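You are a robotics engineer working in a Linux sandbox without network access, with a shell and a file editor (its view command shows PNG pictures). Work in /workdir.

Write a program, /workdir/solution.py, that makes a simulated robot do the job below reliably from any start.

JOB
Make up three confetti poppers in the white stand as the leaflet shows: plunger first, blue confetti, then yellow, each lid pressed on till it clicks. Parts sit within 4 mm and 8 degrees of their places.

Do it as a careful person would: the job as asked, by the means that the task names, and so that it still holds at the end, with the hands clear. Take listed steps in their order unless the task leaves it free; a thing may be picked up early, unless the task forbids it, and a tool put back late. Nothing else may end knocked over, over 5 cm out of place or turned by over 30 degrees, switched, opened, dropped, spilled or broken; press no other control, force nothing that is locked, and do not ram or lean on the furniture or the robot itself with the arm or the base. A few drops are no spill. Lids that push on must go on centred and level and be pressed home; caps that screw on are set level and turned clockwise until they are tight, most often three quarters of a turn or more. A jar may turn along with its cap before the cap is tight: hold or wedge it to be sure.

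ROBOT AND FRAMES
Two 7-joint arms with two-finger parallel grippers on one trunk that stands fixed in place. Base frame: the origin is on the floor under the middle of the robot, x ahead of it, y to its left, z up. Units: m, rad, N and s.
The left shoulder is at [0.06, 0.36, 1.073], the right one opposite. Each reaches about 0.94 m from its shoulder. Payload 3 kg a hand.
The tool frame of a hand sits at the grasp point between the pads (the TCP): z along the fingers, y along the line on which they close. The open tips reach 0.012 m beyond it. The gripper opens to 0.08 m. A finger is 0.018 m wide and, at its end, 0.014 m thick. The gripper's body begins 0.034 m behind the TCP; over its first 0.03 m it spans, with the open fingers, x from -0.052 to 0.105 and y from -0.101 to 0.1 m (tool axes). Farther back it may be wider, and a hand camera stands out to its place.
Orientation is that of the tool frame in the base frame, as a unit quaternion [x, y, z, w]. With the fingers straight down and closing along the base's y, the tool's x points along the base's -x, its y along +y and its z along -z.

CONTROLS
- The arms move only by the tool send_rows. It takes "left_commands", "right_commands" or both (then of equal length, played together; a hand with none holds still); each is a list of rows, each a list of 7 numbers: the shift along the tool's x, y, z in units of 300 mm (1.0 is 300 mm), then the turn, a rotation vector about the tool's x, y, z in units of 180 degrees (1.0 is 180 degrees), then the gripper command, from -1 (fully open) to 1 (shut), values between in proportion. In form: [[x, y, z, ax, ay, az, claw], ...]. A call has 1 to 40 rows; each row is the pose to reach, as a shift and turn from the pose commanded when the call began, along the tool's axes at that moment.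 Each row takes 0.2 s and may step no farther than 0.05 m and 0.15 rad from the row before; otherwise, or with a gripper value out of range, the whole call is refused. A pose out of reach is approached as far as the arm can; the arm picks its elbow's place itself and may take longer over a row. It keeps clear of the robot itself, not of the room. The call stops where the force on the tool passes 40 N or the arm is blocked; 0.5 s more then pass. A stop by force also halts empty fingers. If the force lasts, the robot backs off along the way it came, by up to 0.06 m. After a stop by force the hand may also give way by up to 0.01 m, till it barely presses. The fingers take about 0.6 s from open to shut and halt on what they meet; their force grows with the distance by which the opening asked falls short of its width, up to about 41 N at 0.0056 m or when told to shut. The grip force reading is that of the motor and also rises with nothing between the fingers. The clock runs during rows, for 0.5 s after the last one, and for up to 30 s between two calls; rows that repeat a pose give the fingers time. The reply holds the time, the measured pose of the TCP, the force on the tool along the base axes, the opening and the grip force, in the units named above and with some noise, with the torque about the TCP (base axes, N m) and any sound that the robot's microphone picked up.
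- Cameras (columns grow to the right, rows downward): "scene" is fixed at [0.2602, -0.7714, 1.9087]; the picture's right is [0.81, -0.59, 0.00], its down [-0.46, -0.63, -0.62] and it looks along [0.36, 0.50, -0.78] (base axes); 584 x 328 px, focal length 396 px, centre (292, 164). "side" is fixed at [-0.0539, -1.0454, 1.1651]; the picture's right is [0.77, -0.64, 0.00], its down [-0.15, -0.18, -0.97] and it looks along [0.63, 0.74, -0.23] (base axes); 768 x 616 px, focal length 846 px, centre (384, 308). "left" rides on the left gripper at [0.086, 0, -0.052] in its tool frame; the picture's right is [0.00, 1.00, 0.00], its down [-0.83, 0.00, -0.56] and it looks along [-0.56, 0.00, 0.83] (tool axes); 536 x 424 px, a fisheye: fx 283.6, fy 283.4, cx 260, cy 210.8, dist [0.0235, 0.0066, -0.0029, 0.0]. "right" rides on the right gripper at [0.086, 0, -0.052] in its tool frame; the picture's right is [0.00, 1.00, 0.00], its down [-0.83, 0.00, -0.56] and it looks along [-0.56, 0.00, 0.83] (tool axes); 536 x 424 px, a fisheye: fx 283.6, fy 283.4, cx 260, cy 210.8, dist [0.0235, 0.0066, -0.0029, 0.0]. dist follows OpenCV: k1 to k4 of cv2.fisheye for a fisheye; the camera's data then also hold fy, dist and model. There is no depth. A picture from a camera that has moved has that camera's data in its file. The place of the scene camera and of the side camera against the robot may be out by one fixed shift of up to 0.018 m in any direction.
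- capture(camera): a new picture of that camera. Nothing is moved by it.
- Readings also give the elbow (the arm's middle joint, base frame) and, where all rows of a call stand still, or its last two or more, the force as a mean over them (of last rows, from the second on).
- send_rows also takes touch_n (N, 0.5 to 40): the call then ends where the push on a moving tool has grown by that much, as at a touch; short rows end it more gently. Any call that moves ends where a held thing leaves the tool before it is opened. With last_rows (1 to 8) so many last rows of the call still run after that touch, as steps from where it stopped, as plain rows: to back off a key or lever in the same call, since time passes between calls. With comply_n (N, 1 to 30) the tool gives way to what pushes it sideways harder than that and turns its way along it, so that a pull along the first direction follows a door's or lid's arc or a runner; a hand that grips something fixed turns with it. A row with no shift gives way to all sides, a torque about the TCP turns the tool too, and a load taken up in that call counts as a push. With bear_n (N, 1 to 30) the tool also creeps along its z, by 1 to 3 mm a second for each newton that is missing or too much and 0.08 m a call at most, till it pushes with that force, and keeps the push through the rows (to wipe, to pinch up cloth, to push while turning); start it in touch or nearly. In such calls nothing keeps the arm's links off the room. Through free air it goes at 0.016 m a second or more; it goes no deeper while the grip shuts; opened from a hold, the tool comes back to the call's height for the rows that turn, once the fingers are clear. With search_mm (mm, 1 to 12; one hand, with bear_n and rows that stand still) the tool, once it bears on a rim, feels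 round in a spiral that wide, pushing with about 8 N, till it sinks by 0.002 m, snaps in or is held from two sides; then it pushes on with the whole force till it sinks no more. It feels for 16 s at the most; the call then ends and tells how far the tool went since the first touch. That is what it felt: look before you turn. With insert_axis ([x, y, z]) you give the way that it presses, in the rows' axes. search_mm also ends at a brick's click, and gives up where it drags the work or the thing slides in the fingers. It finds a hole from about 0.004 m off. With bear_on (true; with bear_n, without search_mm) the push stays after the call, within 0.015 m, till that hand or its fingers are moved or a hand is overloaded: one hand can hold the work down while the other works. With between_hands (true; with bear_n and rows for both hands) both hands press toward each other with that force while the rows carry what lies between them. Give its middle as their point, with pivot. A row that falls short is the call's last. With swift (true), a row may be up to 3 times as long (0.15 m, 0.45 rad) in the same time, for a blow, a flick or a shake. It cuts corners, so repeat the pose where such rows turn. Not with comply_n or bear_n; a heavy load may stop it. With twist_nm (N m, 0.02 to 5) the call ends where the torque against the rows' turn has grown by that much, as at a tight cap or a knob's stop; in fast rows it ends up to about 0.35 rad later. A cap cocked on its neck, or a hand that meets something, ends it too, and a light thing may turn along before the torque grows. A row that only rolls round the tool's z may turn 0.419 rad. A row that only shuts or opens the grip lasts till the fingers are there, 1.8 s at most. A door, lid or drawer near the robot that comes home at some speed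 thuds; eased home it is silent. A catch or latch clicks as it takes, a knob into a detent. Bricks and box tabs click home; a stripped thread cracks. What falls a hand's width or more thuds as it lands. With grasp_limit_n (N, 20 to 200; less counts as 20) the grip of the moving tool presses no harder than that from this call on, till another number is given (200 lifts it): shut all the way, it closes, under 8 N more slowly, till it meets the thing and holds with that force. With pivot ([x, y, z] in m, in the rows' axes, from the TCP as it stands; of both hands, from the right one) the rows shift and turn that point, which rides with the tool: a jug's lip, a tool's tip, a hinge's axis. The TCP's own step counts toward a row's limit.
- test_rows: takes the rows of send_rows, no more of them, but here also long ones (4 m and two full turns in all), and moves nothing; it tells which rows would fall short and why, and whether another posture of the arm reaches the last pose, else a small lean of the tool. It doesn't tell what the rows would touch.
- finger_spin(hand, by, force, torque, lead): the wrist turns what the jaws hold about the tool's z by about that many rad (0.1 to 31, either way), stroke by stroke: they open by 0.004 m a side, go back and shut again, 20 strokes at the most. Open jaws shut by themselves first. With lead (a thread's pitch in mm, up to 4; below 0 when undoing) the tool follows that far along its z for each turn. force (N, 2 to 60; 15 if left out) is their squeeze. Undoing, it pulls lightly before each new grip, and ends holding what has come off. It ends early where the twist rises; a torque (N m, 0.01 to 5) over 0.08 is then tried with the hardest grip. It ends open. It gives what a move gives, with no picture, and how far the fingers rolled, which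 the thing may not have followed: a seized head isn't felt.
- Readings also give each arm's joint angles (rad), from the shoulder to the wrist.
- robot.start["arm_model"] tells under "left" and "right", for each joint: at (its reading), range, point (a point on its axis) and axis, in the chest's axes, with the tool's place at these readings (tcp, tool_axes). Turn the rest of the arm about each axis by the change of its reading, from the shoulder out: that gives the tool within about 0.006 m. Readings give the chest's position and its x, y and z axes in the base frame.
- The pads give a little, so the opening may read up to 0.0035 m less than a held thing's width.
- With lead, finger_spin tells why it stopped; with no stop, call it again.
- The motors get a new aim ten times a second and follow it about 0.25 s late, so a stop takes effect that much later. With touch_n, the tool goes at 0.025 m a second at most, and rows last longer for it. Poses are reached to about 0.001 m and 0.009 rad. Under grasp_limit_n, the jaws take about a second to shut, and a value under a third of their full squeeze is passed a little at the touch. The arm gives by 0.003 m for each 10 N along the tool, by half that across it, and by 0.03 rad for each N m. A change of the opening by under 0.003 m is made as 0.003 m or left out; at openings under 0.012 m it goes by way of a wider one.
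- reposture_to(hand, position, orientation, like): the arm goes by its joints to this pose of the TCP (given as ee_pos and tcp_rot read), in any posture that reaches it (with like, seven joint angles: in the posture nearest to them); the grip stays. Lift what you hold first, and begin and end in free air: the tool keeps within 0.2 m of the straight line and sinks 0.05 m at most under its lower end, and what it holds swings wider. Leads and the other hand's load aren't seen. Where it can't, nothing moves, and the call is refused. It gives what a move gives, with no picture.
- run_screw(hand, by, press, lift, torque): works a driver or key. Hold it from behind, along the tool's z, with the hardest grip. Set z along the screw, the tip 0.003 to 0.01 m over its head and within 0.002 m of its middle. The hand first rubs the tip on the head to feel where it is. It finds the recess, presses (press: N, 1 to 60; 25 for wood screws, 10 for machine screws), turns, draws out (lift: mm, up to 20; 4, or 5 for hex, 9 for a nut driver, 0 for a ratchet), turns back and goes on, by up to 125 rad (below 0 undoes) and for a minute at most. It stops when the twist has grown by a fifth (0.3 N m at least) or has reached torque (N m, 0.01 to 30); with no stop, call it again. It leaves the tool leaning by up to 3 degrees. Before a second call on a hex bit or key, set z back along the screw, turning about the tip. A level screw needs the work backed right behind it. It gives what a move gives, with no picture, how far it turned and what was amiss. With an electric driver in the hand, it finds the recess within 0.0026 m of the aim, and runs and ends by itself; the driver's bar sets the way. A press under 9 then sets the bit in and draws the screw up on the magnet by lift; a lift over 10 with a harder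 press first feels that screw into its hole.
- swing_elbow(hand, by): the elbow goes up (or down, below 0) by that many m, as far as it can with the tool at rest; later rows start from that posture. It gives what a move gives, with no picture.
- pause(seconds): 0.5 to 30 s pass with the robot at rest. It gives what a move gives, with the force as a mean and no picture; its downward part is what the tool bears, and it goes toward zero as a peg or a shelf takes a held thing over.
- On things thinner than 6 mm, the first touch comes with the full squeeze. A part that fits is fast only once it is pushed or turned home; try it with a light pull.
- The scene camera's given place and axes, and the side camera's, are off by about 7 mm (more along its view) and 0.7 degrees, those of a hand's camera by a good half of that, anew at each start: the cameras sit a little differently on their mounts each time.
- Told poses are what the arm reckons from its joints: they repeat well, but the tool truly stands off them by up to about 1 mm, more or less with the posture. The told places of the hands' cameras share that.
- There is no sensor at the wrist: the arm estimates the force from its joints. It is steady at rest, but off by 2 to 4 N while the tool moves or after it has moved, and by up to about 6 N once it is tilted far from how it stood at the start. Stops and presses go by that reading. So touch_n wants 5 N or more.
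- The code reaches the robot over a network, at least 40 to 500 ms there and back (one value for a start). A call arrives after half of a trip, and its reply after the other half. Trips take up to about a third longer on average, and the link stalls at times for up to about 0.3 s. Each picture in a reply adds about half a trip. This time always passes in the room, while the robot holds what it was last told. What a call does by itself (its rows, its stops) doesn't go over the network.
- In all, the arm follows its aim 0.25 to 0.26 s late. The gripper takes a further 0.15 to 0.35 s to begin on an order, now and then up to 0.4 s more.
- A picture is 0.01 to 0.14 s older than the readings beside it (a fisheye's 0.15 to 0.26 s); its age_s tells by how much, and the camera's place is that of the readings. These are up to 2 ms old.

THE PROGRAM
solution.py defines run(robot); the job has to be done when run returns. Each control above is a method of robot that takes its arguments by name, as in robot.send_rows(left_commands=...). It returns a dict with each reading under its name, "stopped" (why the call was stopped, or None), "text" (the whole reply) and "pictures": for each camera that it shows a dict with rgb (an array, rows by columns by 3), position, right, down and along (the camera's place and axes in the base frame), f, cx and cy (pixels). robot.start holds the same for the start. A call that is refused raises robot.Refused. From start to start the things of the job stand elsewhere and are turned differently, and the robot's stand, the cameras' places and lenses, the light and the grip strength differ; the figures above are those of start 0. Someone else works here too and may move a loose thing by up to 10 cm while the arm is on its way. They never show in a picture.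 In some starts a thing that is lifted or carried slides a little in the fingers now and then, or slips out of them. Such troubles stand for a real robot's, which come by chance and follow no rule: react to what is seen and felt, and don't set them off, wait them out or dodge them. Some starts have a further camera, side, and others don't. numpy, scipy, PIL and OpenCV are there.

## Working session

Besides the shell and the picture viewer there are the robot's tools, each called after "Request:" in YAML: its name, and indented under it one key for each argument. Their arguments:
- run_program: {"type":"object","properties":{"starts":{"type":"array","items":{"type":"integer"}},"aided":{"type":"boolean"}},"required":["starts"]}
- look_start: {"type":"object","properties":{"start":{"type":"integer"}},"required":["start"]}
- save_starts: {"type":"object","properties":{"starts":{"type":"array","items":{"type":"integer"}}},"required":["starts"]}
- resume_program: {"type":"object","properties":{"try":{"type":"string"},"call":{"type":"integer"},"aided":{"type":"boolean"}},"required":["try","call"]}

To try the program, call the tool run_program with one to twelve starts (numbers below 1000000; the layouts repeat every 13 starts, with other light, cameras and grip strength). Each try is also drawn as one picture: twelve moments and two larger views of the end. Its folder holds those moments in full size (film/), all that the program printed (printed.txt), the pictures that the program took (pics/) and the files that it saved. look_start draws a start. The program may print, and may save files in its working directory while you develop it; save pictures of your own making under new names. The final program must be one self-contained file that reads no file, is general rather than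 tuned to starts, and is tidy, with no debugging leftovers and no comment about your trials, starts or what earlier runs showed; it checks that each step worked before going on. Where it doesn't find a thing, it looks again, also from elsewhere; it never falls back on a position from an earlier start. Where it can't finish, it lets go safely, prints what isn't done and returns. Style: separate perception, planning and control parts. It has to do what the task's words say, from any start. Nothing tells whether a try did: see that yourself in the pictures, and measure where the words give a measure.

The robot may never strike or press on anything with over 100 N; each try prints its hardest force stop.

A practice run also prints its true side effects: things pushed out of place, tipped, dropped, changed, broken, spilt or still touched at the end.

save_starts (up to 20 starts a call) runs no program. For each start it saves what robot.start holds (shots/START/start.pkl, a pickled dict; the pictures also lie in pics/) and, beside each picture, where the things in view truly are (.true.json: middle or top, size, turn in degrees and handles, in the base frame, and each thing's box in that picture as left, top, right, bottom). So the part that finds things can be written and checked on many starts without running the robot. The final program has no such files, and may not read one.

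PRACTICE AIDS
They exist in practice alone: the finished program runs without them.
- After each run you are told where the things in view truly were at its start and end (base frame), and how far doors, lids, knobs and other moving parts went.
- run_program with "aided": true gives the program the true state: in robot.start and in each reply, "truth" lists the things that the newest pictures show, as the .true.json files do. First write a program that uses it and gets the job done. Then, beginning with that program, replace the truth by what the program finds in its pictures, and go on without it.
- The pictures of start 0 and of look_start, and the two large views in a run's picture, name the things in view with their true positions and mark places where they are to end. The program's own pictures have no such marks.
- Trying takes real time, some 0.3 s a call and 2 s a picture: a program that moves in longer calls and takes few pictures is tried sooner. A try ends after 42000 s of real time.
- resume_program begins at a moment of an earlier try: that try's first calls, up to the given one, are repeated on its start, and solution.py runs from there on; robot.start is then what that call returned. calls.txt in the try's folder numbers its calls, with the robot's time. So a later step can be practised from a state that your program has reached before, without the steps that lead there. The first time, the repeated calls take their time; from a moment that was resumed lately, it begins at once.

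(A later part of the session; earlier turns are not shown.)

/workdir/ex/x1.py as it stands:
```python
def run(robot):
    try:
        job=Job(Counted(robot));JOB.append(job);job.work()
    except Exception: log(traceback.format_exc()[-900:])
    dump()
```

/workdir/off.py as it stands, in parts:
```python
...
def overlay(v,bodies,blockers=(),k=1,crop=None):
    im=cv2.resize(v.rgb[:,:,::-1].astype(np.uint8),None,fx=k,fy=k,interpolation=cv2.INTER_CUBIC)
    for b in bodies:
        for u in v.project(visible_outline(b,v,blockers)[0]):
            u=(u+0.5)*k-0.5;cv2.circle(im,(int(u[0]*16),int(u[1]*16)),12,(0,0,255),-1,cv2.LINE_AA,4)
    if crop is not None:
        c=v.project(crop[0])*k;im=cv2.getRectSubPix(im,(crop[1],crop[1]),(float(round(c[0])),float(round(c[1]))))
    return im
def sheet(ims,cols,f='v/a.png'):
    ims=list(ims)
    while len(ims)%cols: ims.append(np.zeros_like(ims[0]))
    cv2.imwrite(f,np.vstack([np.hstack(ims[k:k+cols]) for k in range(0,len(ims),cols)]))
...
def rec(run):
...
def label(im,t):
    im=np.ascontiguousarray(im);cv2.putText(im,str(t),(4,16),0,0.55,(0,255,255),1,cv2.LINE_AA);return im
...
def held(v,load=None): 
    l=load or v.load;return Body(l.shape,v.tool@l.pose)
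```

Request:
run_program:
  starts: [13,14,15,16]

```text
start 13: the program ran to its end; ended at 1201 s after 774 calls; force stops 0; side effects: none; picture: runs/009_start13/film.png
truly, at the start (base frame, m): popper tube middle [0.832, 0.462, 0.763], turned -180.0 degrees; popper plunger middle [0.673, 0.422, 0.752], turned 111.0 degrees; blue confetti stack middle [0.85, -0.23, 0.762], turned -90.0 degrees; yellow confetti stack middle [0.85, -0.315, 0.762], turned -90.0 degrees; popper tube middle [0.765, 0.411, 0.781], turned 74.0 degrees; popper plunger middle [0.734, 0.323, 0.761], turned 162.0 degrees; blue confetti stack middle [0.725, -0.442, 0.762], turned -131.0 degrees; yellow confetti stack middle [0.765, -0.23, 0.762], turned -90.0 degrees; popper tube middle [0.905, 0.131, 0.79], turned -55.0 degrees; popper plunger middle [0.815, 0.175, 0.769], turned 83.0 degrees; blue confetti stack middle [0.81, -0.467, 0.76], turned 46.0 degrees; yellow confetti stack middle [0.885, -0.426, 0.762], turned 154.0 degrees; popper lid middle [0.675, -0.23, 0.755], turned -90.0 degrees; popper lid middle [0.675, -0.315, 0.755], turned -90.0 degrees; popper lid middle [0.593, -0.445, 0.753], turned -129.0 degrees; popper kit board middle [0.75, -0.03, 0.764], turned -90.0 degrees
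truly, at the end (base frame, m): popper tube middle [0.8, 0.056, 0.859], turned 64.0 degrees; popper plunger middle [0.8, -0.115, 0.805], turned 111.0 degrees; blue confetti stack middle [0.799, -0.116, 0.858], turned 18.0 degrees; yellow confetti stack middle [0.799, -0.031, 0.884], turned -60.0 degrees; popper tube middle [0.8, -0.115, 0.859], turned 98.0 degrees; popper plunger middle [0.8, 0.056, 0.805], turned 19.0 degrees; blue confetti stack middle [0.799, 0.055, 0.858], turned -52.0 degrees; yellow confetti stack middle [0.799, 0.055, 0.884], turned -71.0 degrees; popper tube middle [0.8, -0.03, 0.859], turned -105.0 degrees; popper plunger middle [0.801, -0.03, 0.805], turned 136.0 degrees; blue confetti stack middle [0.801, -0.031, 0.858], turned 110.0 degrees; yellow confetti stack middle [0.8, -0.115, 0.884], turned 177.0 degrees; popper lid middle [0.8, -0.115, 0.897], turned -45.0 degrees; popper lid middle [0.8, -0.03, 0.897], turned -135.0 degrees; popper lid middle [0.8, 0.056, 0.897], turned 19.0 degrees
blue confetti for popper 1: it left the fingers; looking again

start 14: the program ran to its end; ended at 1374 s after 1009 calls; force stops 0; side effects: none; picture: runs/009_start14/film.png
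truly, at the start (base frame, m): popper tube middle [0.759, 0.28, 0.79], turned -174.0 degrees; popper plunger middle [0.772, 0.471, 0.752], turned 121.0 degrees; blue confetti stack middle [0.85, -0.18, 0.762], turned -90.0 degrees; yellow confetti stack middle [0.85, -0.265, 0.762], turned -90.0 degrees; popper tube middle [0.626, 0.321, 0.79], turned -163.0 degrees; popper plunger middle [0.669, 0.425, 0.761], turned -79.0 degrees; blue confetti stack middle [0.777, -0.377, 0.762], turned -39.0 degrees; yellow confetti stack middle [0.765, -0.18, 0.762], turned -90.0 degrees; popper tube middle [0.638, 0.066, 0.79], turned -58.0 degrees; popper plunger middle [0.585, 0.217, 0.756], turned 145.0 degrees; blue confetti stack middle [0.765, -0.265, 0.762], turned -90.0 degrees; yellow confetti stack middle [0.85, -0.35, 0.762], turned -90.0 degrees; popper lid middle [0.675, -0.18, 0.755], turned -90.0 degrees; popper lid middle [0.675, -0.265, 0.755], turned -90.0 degrees; popper lid middle [0.593, -0.399, 0.752], turned 51.0 degrees; popper kit board middle [0.75, 0.02, 0.764], turned -90.0 degrees
truly, at the end (base frame, m): popper tube middle [0.8, 0.105, 0.859], turned 125.0 degrees; popper plunger middle [0.772, 0.471, 0.752], turned 121.0 degrees; blue confetti stack middle [0.85, -0.18, 0.762], turned -90.0 degrees; yellow confetti stack middle [0.85, -0.265, 0.762], turned -90.0 degrees; popper tube middle [0.801, 0.02, 0.859], turned 137.0 degrees; popper plunger middle [0.801, 0.019, 0.805], turned 63.0 degrees; blue confetti stack middle [0.799, 0.105, 0.858], turned -39.0 degrees; yellow confetti stack middle [0.802, 0.105, 0.884], turned -65.0 degrees; popper tube middle [0.801, -0.065, 0.859], turned -88.0 degrees; popper plunger middle [0.8, 0.105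, 0.805], turned 45.0 degrees; blue confetti stack middle [0.801, 0.018, 0.858], turned -72.0 degrees; yellow confetti stack middle [0.802, 0.02, 0.884], turned -60.0 degrees; popper lid middle [0.675, -0.18, 0.755], turned -90.0 degrees; popper lid middle [0.801, 0.019, 0.899], turned -137.0 degrees; popper lid middle [0.8, 0.105, 0.897], turned -179.0 degrees
plunger for popper 1: the left arm can't take a posture (it found no way there; nothing moved); looking again
plunger for popper 1: the left arm can't take a posture (it found no way there; nothing moved); looking again
plunger for popper 1: the left arm can't take a posture (it found no way there; nothing moved); looking again
plunger for popper 1: the left arm can't take a posture (it found no way there; nothing moved); looking again
plunger for popper 1: the left arm can't take a posture (it found no way there; nothing moved); looking again
plunger for popper 1: the left arm can't take a posture (it found no way there; nothing moved); looking again
yellow confetti for popper 2: it left the fingers; looking again

start 15: the program ran to its end; ended at 1375 s after 1001 calls; force stops 0; side effects: none; picture: runs/009_start15/film.png
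truly, at the start (base frame, m): popper tube middle [0.788, 0.393, 0.79], turned 51.0 degrees; popper plunger middle [0.818, 0.531, 0.752], turned 155.0 degrees; blue confetti stack middle [0.812, -0.409, 0.762], turned 31.0 degrees; yellow confetti stack middle [0.85, -0.265, 0.762], turned -90.0 degrees; popper tube middle [0.628, 0.466, 0.781], turned 44.0 degrees; popper plunger middle [0.628, 0.319, 0.761], turned -158.0 degrees; blue confetti stack middle [0.726, -0.417, 0.76], turned -134.0 degrees; yellow confetti stack middle [0.765, -0.18, 0.762], turned -90.0 degrees; popper tube middle [0.624, 0.224, 0.79], turned 122.0 degrees; popper plunger middle [0.781, 0.239, 0.769], turned -76.0 degrees; blue confetti stack middle [0.765, -0.265, 0.762], turned -90.0 degrees; yellow confetti stack middle [0.886, -0.417, 0.76], turned -104.0 degrees; popper lid middle [0.675, -0.18, 0.755], turned -90.0 degrees; popper lid middle [0.675, -0.265, 0.755], turned -90.0 degrees; popper lid middle [0.642, -0.391, 0.755], turned 15.0 degrees; popper kit board middle [0.75, 0.02, 0.764], turned -90.0 degrees
truly, at the end (base frame, m): popper tube middle [0.8, 0.105, 0.859], turned -30.0 degrees; popper plunger middle [0.802, 0.02, 0.805], turned 69.0 degrees; blue confetti stack middle [0.802, -0.064, 0.858], turned 57.0 degrees; yellow confetti stack middle [0.801, 0.02, 0.884], turned -61.0 degrees; popper tube middle [0.801, -0.064, 0.859], turned 48.0 degrees; popper plunger middle [0.801, -0.065, 0.805], turned 80.0 degrees; blue confetti stack middle [0.801, 0.104, 0.858], turned -31.0 degrees; yellow confetti stack middle [0.801, 0.107, 0.884], turned -82.0 degrees; popper tube middle [0.801, 0.02, 0.859], turned 63.0 degrees; popper plunger middle [0.8, 0.105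, 0.805], turned 53.0 degrees; blue confetti stack middle [0.801, 0.02, 0.858], turned 3.0 degrees; yellow confetti stack middle [0.8, -0.066, 0.884], turned -43.0 degrees; popper lid middle [0.801, -0.064, 0.897], turned -46.0 degrees; popper lid middle [0.801, 0.02, 0.897], turned -136.0 degrees; popper lid middle [0.8, 0.105, 0.897], turned 114.0 degrees
plunger for popper 1: it doesn't go in; looking again
plunger for popper 2: it can't be made out between the fingers; looking again

start 16: the program ran to its end; ended at 1968 s after 1104 calls; force stops 0; side effects: none; picture: runs/009_start16/film.png
truly, at the start (base frame, m): popper tube middle [0.844, 0.531, 0.763], turned -8.0 degrees; popper plunger middle [0.674, 0.423, 0.761], turned -53.0 degrees; blue confetti stack middle [0.85, -0.18, 0.762], turned -90.0 degrees; yellow confetti stack middle [0.85, -0.265, 0.762], turned -90.0 degrees; popper tube middle [0.643, 0.321, 0.79], turned 137.0 degrees; popper plunger middle [0.732, 0.311, 0.761], turned 24.0 degrees; blue confetti stack middle [0.75, -0.406, 0.762], turned -57.0 degrees; yellow confetti stack middle [0.765, -0.18, 0.762], turned -90.0 degrees; popper tube middle [0.693, -0.06, 0.79], turned -153.0 degrees; popper plunger middle [0.648, 0.225, 0.761], turned 10.0 degrees; blue confetti stack middle [0.765, -0.265, 0.762], turned -90.0 degrees; yellow confetti stack middle [0.85, -0.35, 0.762], turned -90.0 degrees; popper lid middle [0.675, -0.18, 0.755], turned -90.0 degrees; popper lid middle [0.675, -0.265, 0.755], turned -90.0 degrees; popper lid middle [0.643, -0.385, 0.755], turned -119.0 degrees; popper kit board middle [0.75, 0.02, 0.764], turned -90.0 degrees
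truly, at the end (base frame, m): popper tube middle [0.8, 0.106, 0.859], turned -103.0 degrees; popper plunger middle [0.799, 0.02, 0.804], turned 28.0 degrees; blue confetti stack middle [0.799, -0.064, 0.858], turned -127.0 degrees; yellow confetti stack middle [0.799, 0.019, 0.884], turned -8.0 degrees; popper tube middle [0.799, 0.02, 0.859], turned 17.0 degrees; popper plunger middle [0.8, 0.106, 0.805], turned 71.0 degrees; blue confetti stack middle [0.8, 0.107, 0.858], turned 33.0 degrees; yellow confetti stack middle [0.801, 0.107, 0.884], turned -71.0 degrees; popper tube middle [0.8, -0.064, 0.859], turned -158.0 degrees; popper plunger middle [0.8, -0.064, 0.805], turned 147.0 degrees; blue confetti stack middle [0.799, 0.019, 0.858], turned -67.0 degrees; yellow confetti stack middle [0.801, -0.064, 0.884], turned -58.0 degrees; popper lid middle [0.8, -0.064, 0.897], turned -46.0 degrees; popper lid middle [0.799, 0.02, 0.897], turned -135.0 degrees; popper lid middle [0.8, 0.106, 0.897], turned -136.0 degrees
tube for popper 2: it left the fingers; looking again
plunger for popper 1: the left arm can't take a posture (it found no way there; nothing moved); looking again
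plunger for popper 2: it doesn't go in; looking again
```

```bash
cd /workdir
cp solution.py v/sol_009.py; for s in 13 14 15 16; do echo "=== $s"; grep -E "==|peck|TROUBLE|FAILED|HEARD|SLID|NOT SEATED|END|set down|bearings|Error" runs/009_start$s/log.txt | awk '{$1=$1};1' | cut -c1-110 | sed 's/ confetti//; s/True//' | awk '/==/{printf "\n%s",$0;next}{ $1=""; printf " |%s",$0}' | sed 's/peck //g; s/(0, 0) //g; s/ t=[0-9.]*//' | cut -c1-420; done
```

```text
=== 13
 | bearings ['0.76', '0.86', '0.58', '0.88'] [800.1 -29.8 749.0]
20/85 == tube 0 l w47 p-30 130/30>150/30 c0.6+1.0  | [-0.5 -0.7 0.5] 13.00
26/123 == tube 1 l w47 p-30 170/30>120/30 c1.4+0.7  | [0.3 -0.2 0.4] 13.00
32/158 == tube 2 l w47 p-60 -96/31>130/60 c1.1+0.7  | [-0.2 -0.2 0.7] 13.00
39/200 == plunger 0 l w40 p-50 -164/29>180/50 c0.9+0.9  | [-0.3 0.0 0.2] 7.00
46/238 == plunger 1 l w8 p180 -143/26>95/24 c1.0+0.6 False | set down [0.1 0.0 1.0] [-2.9 1.9 2.5]
49/262 == plunger 1 l w40 p-40 -9/38>140/40 c0.5+0.7  | [0.0 0.1 -0.4] 7.00
57/304 == plunger 2 l w8 p180 170/23>-82/33 c1.2+0.6 False | set down [-0.4 0.4 0.6] [-2.2 0.1 2.7]
60/330 == plunger 2 l w40 p-40 -0/37>120/40 c0.5+0.6  | [0.4 0.8 -0.3] 7.00
66/369 == blue 2 r w38 p30 -41/33>40/30 c0.6+0.8  | [-0.2 -0.2 -0.1] 8.00
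72/404 == blue 1 r w38 p30 -40/29>30/30 c0.8+0.6  | [-0.1 -0.5 0.6] 8.00
78/438 == blue 0 r w38 p20 70/23>30/20 c1.3+0.6  | HEARD thud | TROUBLE it left the fingers | FAILED it left the fingers
91/505 == blue 0 r w38 p10 -20/12>30/10 c2.4+0.7  | [0.6 -0.6 0.3] 8.00
97/538 == yellow 2 r w38 p30 21/31>40/30 c0.7+0.7  | [0.2 -0.1 -0.2] 8.00
103/573 == yellow 1 r w38 p20 0/24>30/20 c0.8+0.7  | [0.4 0.3 0.1] 8.00
109/608 == yellow 0 r w38 p30 1/35>20/30 c0.9+0.5  | [-0.3 0.6 0.1] 8.00
115/641 == lid 2 r w54 p20 -122/10>30/20 c0.4+1.1  | load SLID 0.70 [1.0 -0.1 2.9] [-0.0 -10.4 -0.0] | [0.0 0.2 -0.5] 9.00 | HEARD snap
122/685 == lid 1 r w54 p20 80/20>30/20 c0.5+0.9  | [-0.7 -0.5 0.1] 9.00 | HEARD snap
128/731 == lid 0 r w54 p20 -10/21>30/20 c0.5+0.8  | [0.2 0.1 1.1] 9.00 | HEARD snap | END [5, 5, 5] {0, 1, 2}
=== 14
 | bearings ['0.84', '0.89', '0.64', '0.87'] [800.7 20.4 748.8]
20/85 == tube 0 r w47 p-30 -120/30>-150/30 c0.5+0.6  | [0.2 -0.4 0.7] 13.00
26/120 == tube 1 l w47 p-15 -180/15>120/15 c0.3+0.8  | [-0.8 -0.1 0.8] 13.00
32/155 == tube 2 l w47 p-30 180/30>120/30 c0.5+0.6  | [-0.1 -0.4 0.9] 13.00
38/190 == plunger 0 l w40 p-40 1/38>140/40 c0.5+0.8  | TROUBLE the left arm can't take a posture (it found no way there; nothing moved) | set down [-0.1 0.3 0.7] [-3.6 0.7 4.4] | FAILED the left arm can't take a posture (it found no way there; nothing moved)
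52/260 == plunger 0 l w40 p-40 1/37>140/40 c0.5+0.8  | TROUBLE the left arm can't take a posture (it found no way there; nothing moved) | set down [-0.5 -0.2 1.9] [-0.8 0.0 -0.1] | FAILED the left arm can't take a posture (it found no way there; nothing moved)
66/333 == plunger 0 l w40 p-40 1/38>140/40 c0.5+0.8  | TROUBLE the left arm can't take a posture (it found no way there; nothing moved) | set down [-0.4 0.0 -1.3] [-0.9 -0.1 1.1] | FAILED the left arm can't take a posture (it found no way there; nothing moved)
80/406 == plunger 0 l w40 p-40 1/37>140/40 c0.5+0.8  | TROUBLE the left arm can't take a posture (it found no way there; nothing moved) | set down [-0.8 0.1 -1.9] [-1.3 0.6 2.3] | FAILED the left arm can't take a posture (it found no way there; nothing moved)
94/479 == plunger 0 l w40 p-40 1/37>140/40 c0.5+0.8  | TROUBLE the left arm can't take a posture (it found no way there; nothing moved) | set down [-0.2 0.0 1.6] [-2.0 -0.7 2.2] | FAILED the left arm can't take a posture (it found no way there; nothing moved)
108/552 == plunger 0 l w40 p-40 1/38>140/40 c0.5+0.8  | TROUBLE the left arm can't take a posture (it found no way there; nothing moved) | set down [-0.8 -0.3 0.9] [-3.0 -0.5 2.4] | FAILED the left arm can't take a posture (it found no way there; nothing moved)
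122/624 == plunger 1 l w40 p-40 1/38>140/40 c0.5+0.7  | load SLID 0.61 [-2.2 0.1 1.2] [-0.0 1.2 0.0] | [0.2 -0.1 0.5] 7.00
129/666 == plunger 2 l w40 p-50 -135/27>120/50 c0.5+0.5  | load SLID 0.48 [-1.0 0.1 -0.3] [0.0 2.6 -0.0] | [-0.6 -0.1 0.2] 7.00
137/708 == blue 2 r w38 p30 41/31>40/30 c0.6+0.9  | [-0.2 0.2 -0.2] 8.00
143/745 == blue 1 r w38 p20 21/21>40/20 c0.7+0.7  | [-0.5 -0.8 0.2] 8.00
149/780 == yellow 2 r w38 p30 21/30>40/30 c0.7+0.9  | [0.3 -0.2 0.2] 8.00
155/816 == yellow 1 r w38 p20 -50/21>40/20 c0.9+0.7  | TROUBLE it left the fingers | FAILED it left the fingers
168/878 == yellow 1 r w38 p30 9/32>40/30 c0.9+0.7  | load SLID 0.73 [2.2 1.4 -0.3] [0.0 -8.7 0.0] | [0.7 0.0 1.2] 8.00
175/914 == lid 2 r w54 p30 -105/23>30/30 c0.4+1.2  | load SLID 0.73 [-1.5 1.5 1.6] [0.0 -6.6 0.0] | [0.8 0.1 1.7] 9.00 | HEARD snap
182/960 == lid 1 r w54 p20 80/20>30/20 c0.5+1.0  | [-0.5 -0.5 0.5] 9.00 | END [1, 5, 5] {2}
=== 15
 | bearings ['0.79', '0.87', '0.58', '0.80'] [799.7 19.7 748.8]
20/85 == tube 0 l w47 p-30 140/30>140/30 c0.3+0.8  | [-0.3 0.0 0.8] 13.00
26/123 == tube 1 l w47 p-15 180/15>120/15 c0.3+0.7  | [0.0 0.1 0.6] 13.00
32/158 == tube 2 l w47 p-15 -160/15>120/15 c0.5+0.6  | [0.3 0.6 -0.0] 13.00
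38/194 == plunger 0 l w40 p-40 -86/41>140/40 c0.5+0.8  | load SLID 0.55 [-8.1 0.1 6.1] [-0.1 0.8 0.1] | [0.1 0.1 5.2] 7.00 | (-1, 0) [-0.3 -0.1 5.3] 7.00 | (1, 0) [0.9 0.2 4.8] 7.00 | (0, -1) [0.4 0.2 5.2] 7.00 | (0, 1) [0.3 -0.6 4.8] 7.00 | (-1, -1) [0.4 -0.2 5.0] 7.00 | (-1, 1) [0.8 0.1 5.6] 7.00 | (1, -1) [0.3 -0.5 5.0] 7.00 | (1, 1) [0.3 0.4 5.0] 7.00 | (-2, 0) [0.5 -0.3 6.2] 7.00 | (2, 0) [-0.1 0.2 5.6] 7.00 | (
68/340 == plunger 0 l w40 p-40 -86/41>140/40 c0.5+0.8  | [0.3 -0.2 0.8] 7.00
75/382 == plunger 1 l w8 p180 159/24>-85/24 c0.8+0.5 False | set down [-0.5 0.2 1.3] [-0.9 1.3 0.8]
78/410 == plunger 1 l w40 p-40 -9/38>140/40 c0.5+0.6  | load SLID 0.52 [-7.3 -0.2 5.0] [0.0 0.9 -0.0] | [0.0 0.2 4.9] 7.00 | (-1, 0) [0.4 -0.5 4.8] 7.00 | (1, 0) [0.8 -0.7 5.2] 7.00 | (0, -1) [-0.2 0.2 6.2] 7.00 | (0, 1) [0.3 -0.4 6.5] 7.00 | (-1, -1) [0.1 0.5 6.9] 7.00 | (-1, 1) [0.2 -0.5 7.4] 7.00 | TROUBLE it can't be made out between the fingers | set down [0.1 0.0 -1.8] [-4.6 0.3 2.2] | FAILED it can't be made o
105/539 == plunger 1 l w40 p-40 -10/38>140/40 c0.5+0.7  | [0.2 -0.2 -0.7] 7.00
111/578 == plunger 2 l w8 p180 104/10>95/24 c1.3+0.5 False | set down [0.1 0.6 1.0] [-1.0 0.8 2.0]
114/602 == plunger 2 l w40 p-40 -9/38>120/40 c0.4+0.5  | [-0.0 -0.3 0.2] 7.00
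120/638 == blue 2 r w38 p30 -48/25>40/30 c0.6+0.9  | load SLID 0.70 [-0.8 1.3 -2.5] [-0.1 -3.8 -0.1] | [-0.3 -0.5 1.3] 8.00
127/677 == blue 1 r w38 p20 -51/21>40/20 c0.7+0.7  | load SLID 0.70 [-0.4 1.4 -1.0] [-0.1 -9.7 -0.0] | [0.2 0.1 1.4] 8.00
134/716 == blue 0 r w38 p20 10/23>30/20 c0.7+0.6  | load SLID 0.70 [1.5 0.7 -0.3] [-0.0 -13.6 -0.0] | [0.4 -0.4 1.9] 8.00
142/755 == yellow 2 r w38 p30 30/29>40/30 c0.7+0.9  | [-0.3 0.3 -0.5] 8.00
148/790 == yellow 1 r w38 p30 10/28>40/30 c0.8+0.7  | [-0.4 0.4 0.3] 8.00
154/825 == yellow 0 r w38 p60 -47/60>50/60 c1.3+0.6  | load SLID 0.78 [-1.0 0.8 -2.9] [-0.0 -10.1 -0.0] | [0.4 -0.3 0.3] 8.00
161/870 == lid 2 r w54 p30 -70/30>30/30 c0.4+1.2  | load SLID 0.65 [-3.2 1.6 -1.9] [-0.0 2.8 -0.0] | [0.0 0.2 0.4] 9.00 | HEARD snap
168/914 == lid 1 r w54 p20 80/21>30/20 c0.5+1.0  | [0.4 0.0 0.8] 9.00 | HEARD snap
174/959 == lid 0 r w54 p20 -10/20>30/20 c0.5+0.9  | [0.1 0.2 1.0] 9.00 | HEARD snap | END [5, 5, 5] {0, 1, 2}
=== 16
 | bearings ['0.82', '0.86', '0.61', '0.83'] [799.6 19.9 748.1]
20/85 == tube 0 r w47 p-30 -150/30>-150/30 c0.5+0.6  | [-0.5 0.3 0.5] 13.00
26/121 == tube 1 l w47 p-30 180/30>120/30 c0.4+0.7  | HEARD thud | TROUBLE it left the fingers | FAILED it left the fingers
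39/181 == tube 1 l w70 p180 22/50>90/10 c0.4+0.6 False | set down [-0.6 -0.0 0.2] [-1.4 1.6 6.3]
42/209 == tube 1 l w47 p-30 -0/60>120/30 c0.5+0.6  | [0.1 0.5 1.1] 13.00
48/248 == tube 2 l w70 p180 173/30>-90/20 c0.8+0.6 False | set down [-0.1 -0.3 0.6] [-3.3 -0.2 6.6]
51/274 == tube 2 l w47 p-30 -0/60>120/30 c0.5+0.6  | [-0.4 0.4 1.6] 13.00
58/318 == plunger 0 l w8 p180 19/43>-85/24 c0.6+0.5 False | TROUBLE the left arm can't take a posture (it found no way there; nothing moved) | set down [-0.2 0.2 1.6] [-1.0 0.3 1.9] | FAILED the left arm can't take a posture (it found no way there; nothing moved)
72/387 == plunger 0 l w8 p180 19/43>-82/33 c0.6+0.6 False | set down [0.2 0.0 -0.9] [-1.7 0.6 4.7]
75/417 == plunger 0 r w40 p-40 -0/37>-120/40 c0.6+0.6  | load SLID 0.60 [0.2 1.5 3.0] [-0.2 2.6 0.2] | [-0.5 0.1 0.4] 7.00
82/459 == plunger 1 l w8 p180 -35/61>-88/17 c1.3+0.6 False | set down [0.2 0.1 0.9] [-0.4 1.4 1.6]
85/485 == plunger 1 l w40 p-40 -9/38>140/40 c0.4+0.7  | load SLID 0.53 [-2.5 0.5 1.8] [-0.4 -2.1 0.3] | [0.5 -0.3 4.1] 7.00 | (-1, 0) [-0.0 -0.2 4.4] 7.00 | (1, 0) [-0.1 -1.0 3.8] 7.00 | (0, -1) [0.5 0.4 4.5] 7.00 | (0, 1) [0.2 -0.9 4.6] 7.00 | (-1, -1) [0.4 0.1 4.8] 7.00 | (-1, 1) [1.0 -0.2 5.4] 7.00 | (1, -1) [0.7 -0.0 5.2] 7.00 | (1, 1) [0.4 -0.7 4.8] 7.00 | (-2, 0) [-0.3 -0.5 6.0] 7.00 | (2, 0) [0.6 -0.4 5.0] 7.0
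116/641 == plunger 1 l w40 p-40 -11/38>140/40 c0.4+0.7  | [-0.4 -0.2 0.0] 7.00
123/684 == plunger 2 l w8 p180 -161/33>95/24 c1.6+0.5 False | set down [0.5 -0.1 0.8] [-0.7 1.9 3.4]
126/710 == plunger 2 l w40 p-40 -9/38>120/40 c0.4+0.5  | [-0.6 0.2 0.7] 7.00
133/749 == blue 2 r w38 p30 -51/31>40/30 c0.6+0.9  | load SLID 0.71 [2.7 -1.0 0.5] [0.1 -5.9 0.0] | [0.0 0.0 0.8] 8.00
140/787 == blue 1 r w38 p20 20/21>40/20 c0.7+0.7  | [0.4 -0.8 -0.5] 8.00
146/822 == blue 0 r w38 p20 71/22>30/20 c1.4+0.6  | [-0.4 -0.1 0.2] 8.00
152/862 == yellow 2 r w38 p30 20/30>40/30 c0.7+0.9  | [-0.2 0.3 0.5] 8.00
158/896 == yellow 1 r w38 p20 -40/19>40/20 c0.9+0.7  | [0.1 0.1 0.5] 8.00
164/930 == yellow 0 r w38 p30 0/28>30/30 c0.7+0.6  | [0.4 0.5 0.5] 8.00
170/964 == lid 2 r w54 p30 50/30>30/30 c0.4+1.2  | [0.5 -0.4 0.5] 9.00 | HEARD snap
176/1013 == lid 1 r w54 p20 80/21>30/20 c0.5+1.0  | [-0.7 0.1 1.2] 9.00 | HEARD snap
182/1059 == lid 0 r w54 p20 -10/21>30/20 c0.5+0.9  | [0.8 0.5 1.0] 9.00 | HEARD snap | END [5, 5, 5] {0, 1, 2}
```

```bash
cd /workdir && sed -n '/^ 38\//,/^ 45\//p' runs/009_start15/log.txt | cut -c1-130; echo; sed -n '/^ 85\//,/^ 91\//p' runs/009_start16/log.txt | cut -c1-130;  echo; sed -n '/^182\//,$p' runs/009_start14/log.txt | cut -c1-130 | grep -v "fit\|stand"; cat > t_v.py <<'E'
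from off import *
run=sys.argv[1];R=rec(run);ims=[]
for k in map(int,sys.argv[2:]):
    v=R[k];ims.append(label(overlay(v,[held(v)] if v.load else []),k))
sheet(ims,3)
E
python3 t_v.py 009_start15 41 42 43 81 82 83
```

```text
 38/194     profile 28 34 28 16 12 11 10 7 8 7 5 6 7 7 5 5 4 6 6 7 6 5 3 3 3 3 3 4 7 10 8 10 11 15 12 10 14 10 5 7 6
 38/194     seated 0.34 0.15 0.0853
 38/194 == plunger 0 l w40 p-40 -86/41>140/40 c0.5+0.8 True t=290.3
 39/199   seen 0.63 0.63 [2.2 1.1 0.4] 2.69
 40/203   seen 0.73 0.70 [2.1 1.2 0.9] 2.27
 40/206   gripped 0.0385 0.0400
 41/212     fit 0.49 0.55 [-6.1 0.0 4.4] [-0.0 0.9 0.0]
 41/212   load  0.49 [-0.5 -0.1 -0.4] [0.0 0.2 -0.0]
 41/212     stand 0.39 [-0.1 0.8 0.3]
 41/212     tube 0.28 [0.2 -0.4 -0.0]
 42/215     fit 0.41 0.53 [-10.5 0.2 8.3] [-0.1 0.3 0.0]
 43/218     fit 0.36 0.55 [-8.1 0.1 6.1] [-0.1 0.8 0.1]
 43/218   load SLID 0.55 [-8.1 0.1 6.1] [-0.1 0.8 0.1]
 43/218     stand 0.38 [0.8 0.3 -0.2]
 43/218     tube 0.34 [0.4 -0.4 -0.0]
 44/221     fit 0.47 0.48 [-0.0 0.4 -0.0] [-0.0 -0.1 0.0]
 44/221   load  0.47 [0.5 0.4 -0.4] [-0.0 -0.1 0.0]
 44/221     stand 0.42 [1.3 0.2 -0.4]
 44/221     tube 0.31 [0.8 -0.3 -0.0]
 44/223    STOP touch
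 44/223   peck (0, 0) [0.1 0.1 5.2] 7.00
 45/226     fit 0.49 0.50 [-1.1 -0.1 0.7] [0.0 -0.2 -0.0]

 85/479     fit 0.58 0.58 [-1.4 0.2 0.9] [0.1 0.0 -0.1]
 85/481    STOP touch
 85/481   set down [0.2 0.1 0.9] [-0.4 1.4 1.6]
 85/485 == plunger 1 l w40 p-40 -9/38>140/40 c0.4+0.7 True t=932.3
 86/492   seen 0.68 0.68 [-0.4 1.3 0.7] 1.61
 87/496   seen 0.73 0.67 [-0.4 1.2 1.0] 1.67
 87/499   gripped 0.0386 0.0400
 88/507     fit 0.46 0.47 [-0.0 0.4 1.0] [-0.2 0.8 0.2]
 88/507   load  0.46 [0.2 0.3 0.6] [-0.3 0.2 0.2]
 88/507     stand 0.50 [1.1 -0.7 0.2]
 88/507     tube 0.40 [2.7 -0.9 -0.1]
 89/510     fit 0.36 0.48 [-1.9 0.5 1.3] [-0.3 -2.2 0.2]
 90/513     fit 0.44 0.53 [-2.5 0.5 1.8] [-0.4 -2.1 0.3]
 90/513   load SLID 0.53 [-2.5 0.5 1.8] [-0.4 -2.1 0.3]
 90/513     stand 0.41 [1.3 0.2 0.6]
 90/513     tube 0.39 [2.2 -0.5 0.6]
 91/516     fit 0.41 0.47 [5.9 -0.3 -1.3] [0.0 6.2 -0.1]

182/960     profile 58 69 67 66 60 51 42 41 39 37 35 33 32 32 32 31 29 27 24 21 19 20 19 18 17 17 15 14 12 10 10 9 6 4 3 1 2 7 7 6
182/960     seated 0.69 0.41 1.00
182/960 == lid 1 r w54 p20 80/20>30/20 c0.5+1.0 True t=1183.3
183/967   seen 0.69 0.69 [-0.3 -0.3 -1.6] 0.58
184/971   seen 0.83 0.73 [0.1 -0.1 0.1] 0.30
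184/974   gripped 0.0524 0.0540
185/982   load  0.59 [-0.2 0.6 1.2] [-0.1 0.2 -0.0]
185/982     tube 0.64 [0.6 -2.0 0.3]
186/985   load  0.62 [1.3 1.1 0.5] [0.1 0.0 0.0]
186/985     tube 0.64 [0.9 -1.8 0.4]
187/988   load  0.58 [-0.1 0.4 0.9] [-0.1 0.1 -0.0]
187/988     tube 0.61 [0.6 -2.1 0.4]
187/990   peck (0, 0) [-0.5 -0.5 0.5] 9.00
187/992     press 3.04 3.80 0.0524
187/993     press 3.14 6.40 0.0524
187/994     press 3.04 9.10 0.0524
187/995     press 1.94 12.10 0.0520
187/996     press 0.24 12.90 0.0517
187/997     press -0.16 15.30 0.0517
188/1006     profile 59 69 69 69 64 51 43 40 38 35 33 32 31 29 29 29 28 28 25 22 20 19 18 19 19 18 16 16 15 14 12 8 3 3 3 1 7 8 6 
188/1006     seated 0.69 0.40 1.00
188/1009 END [1, 5, 5] {2}
```

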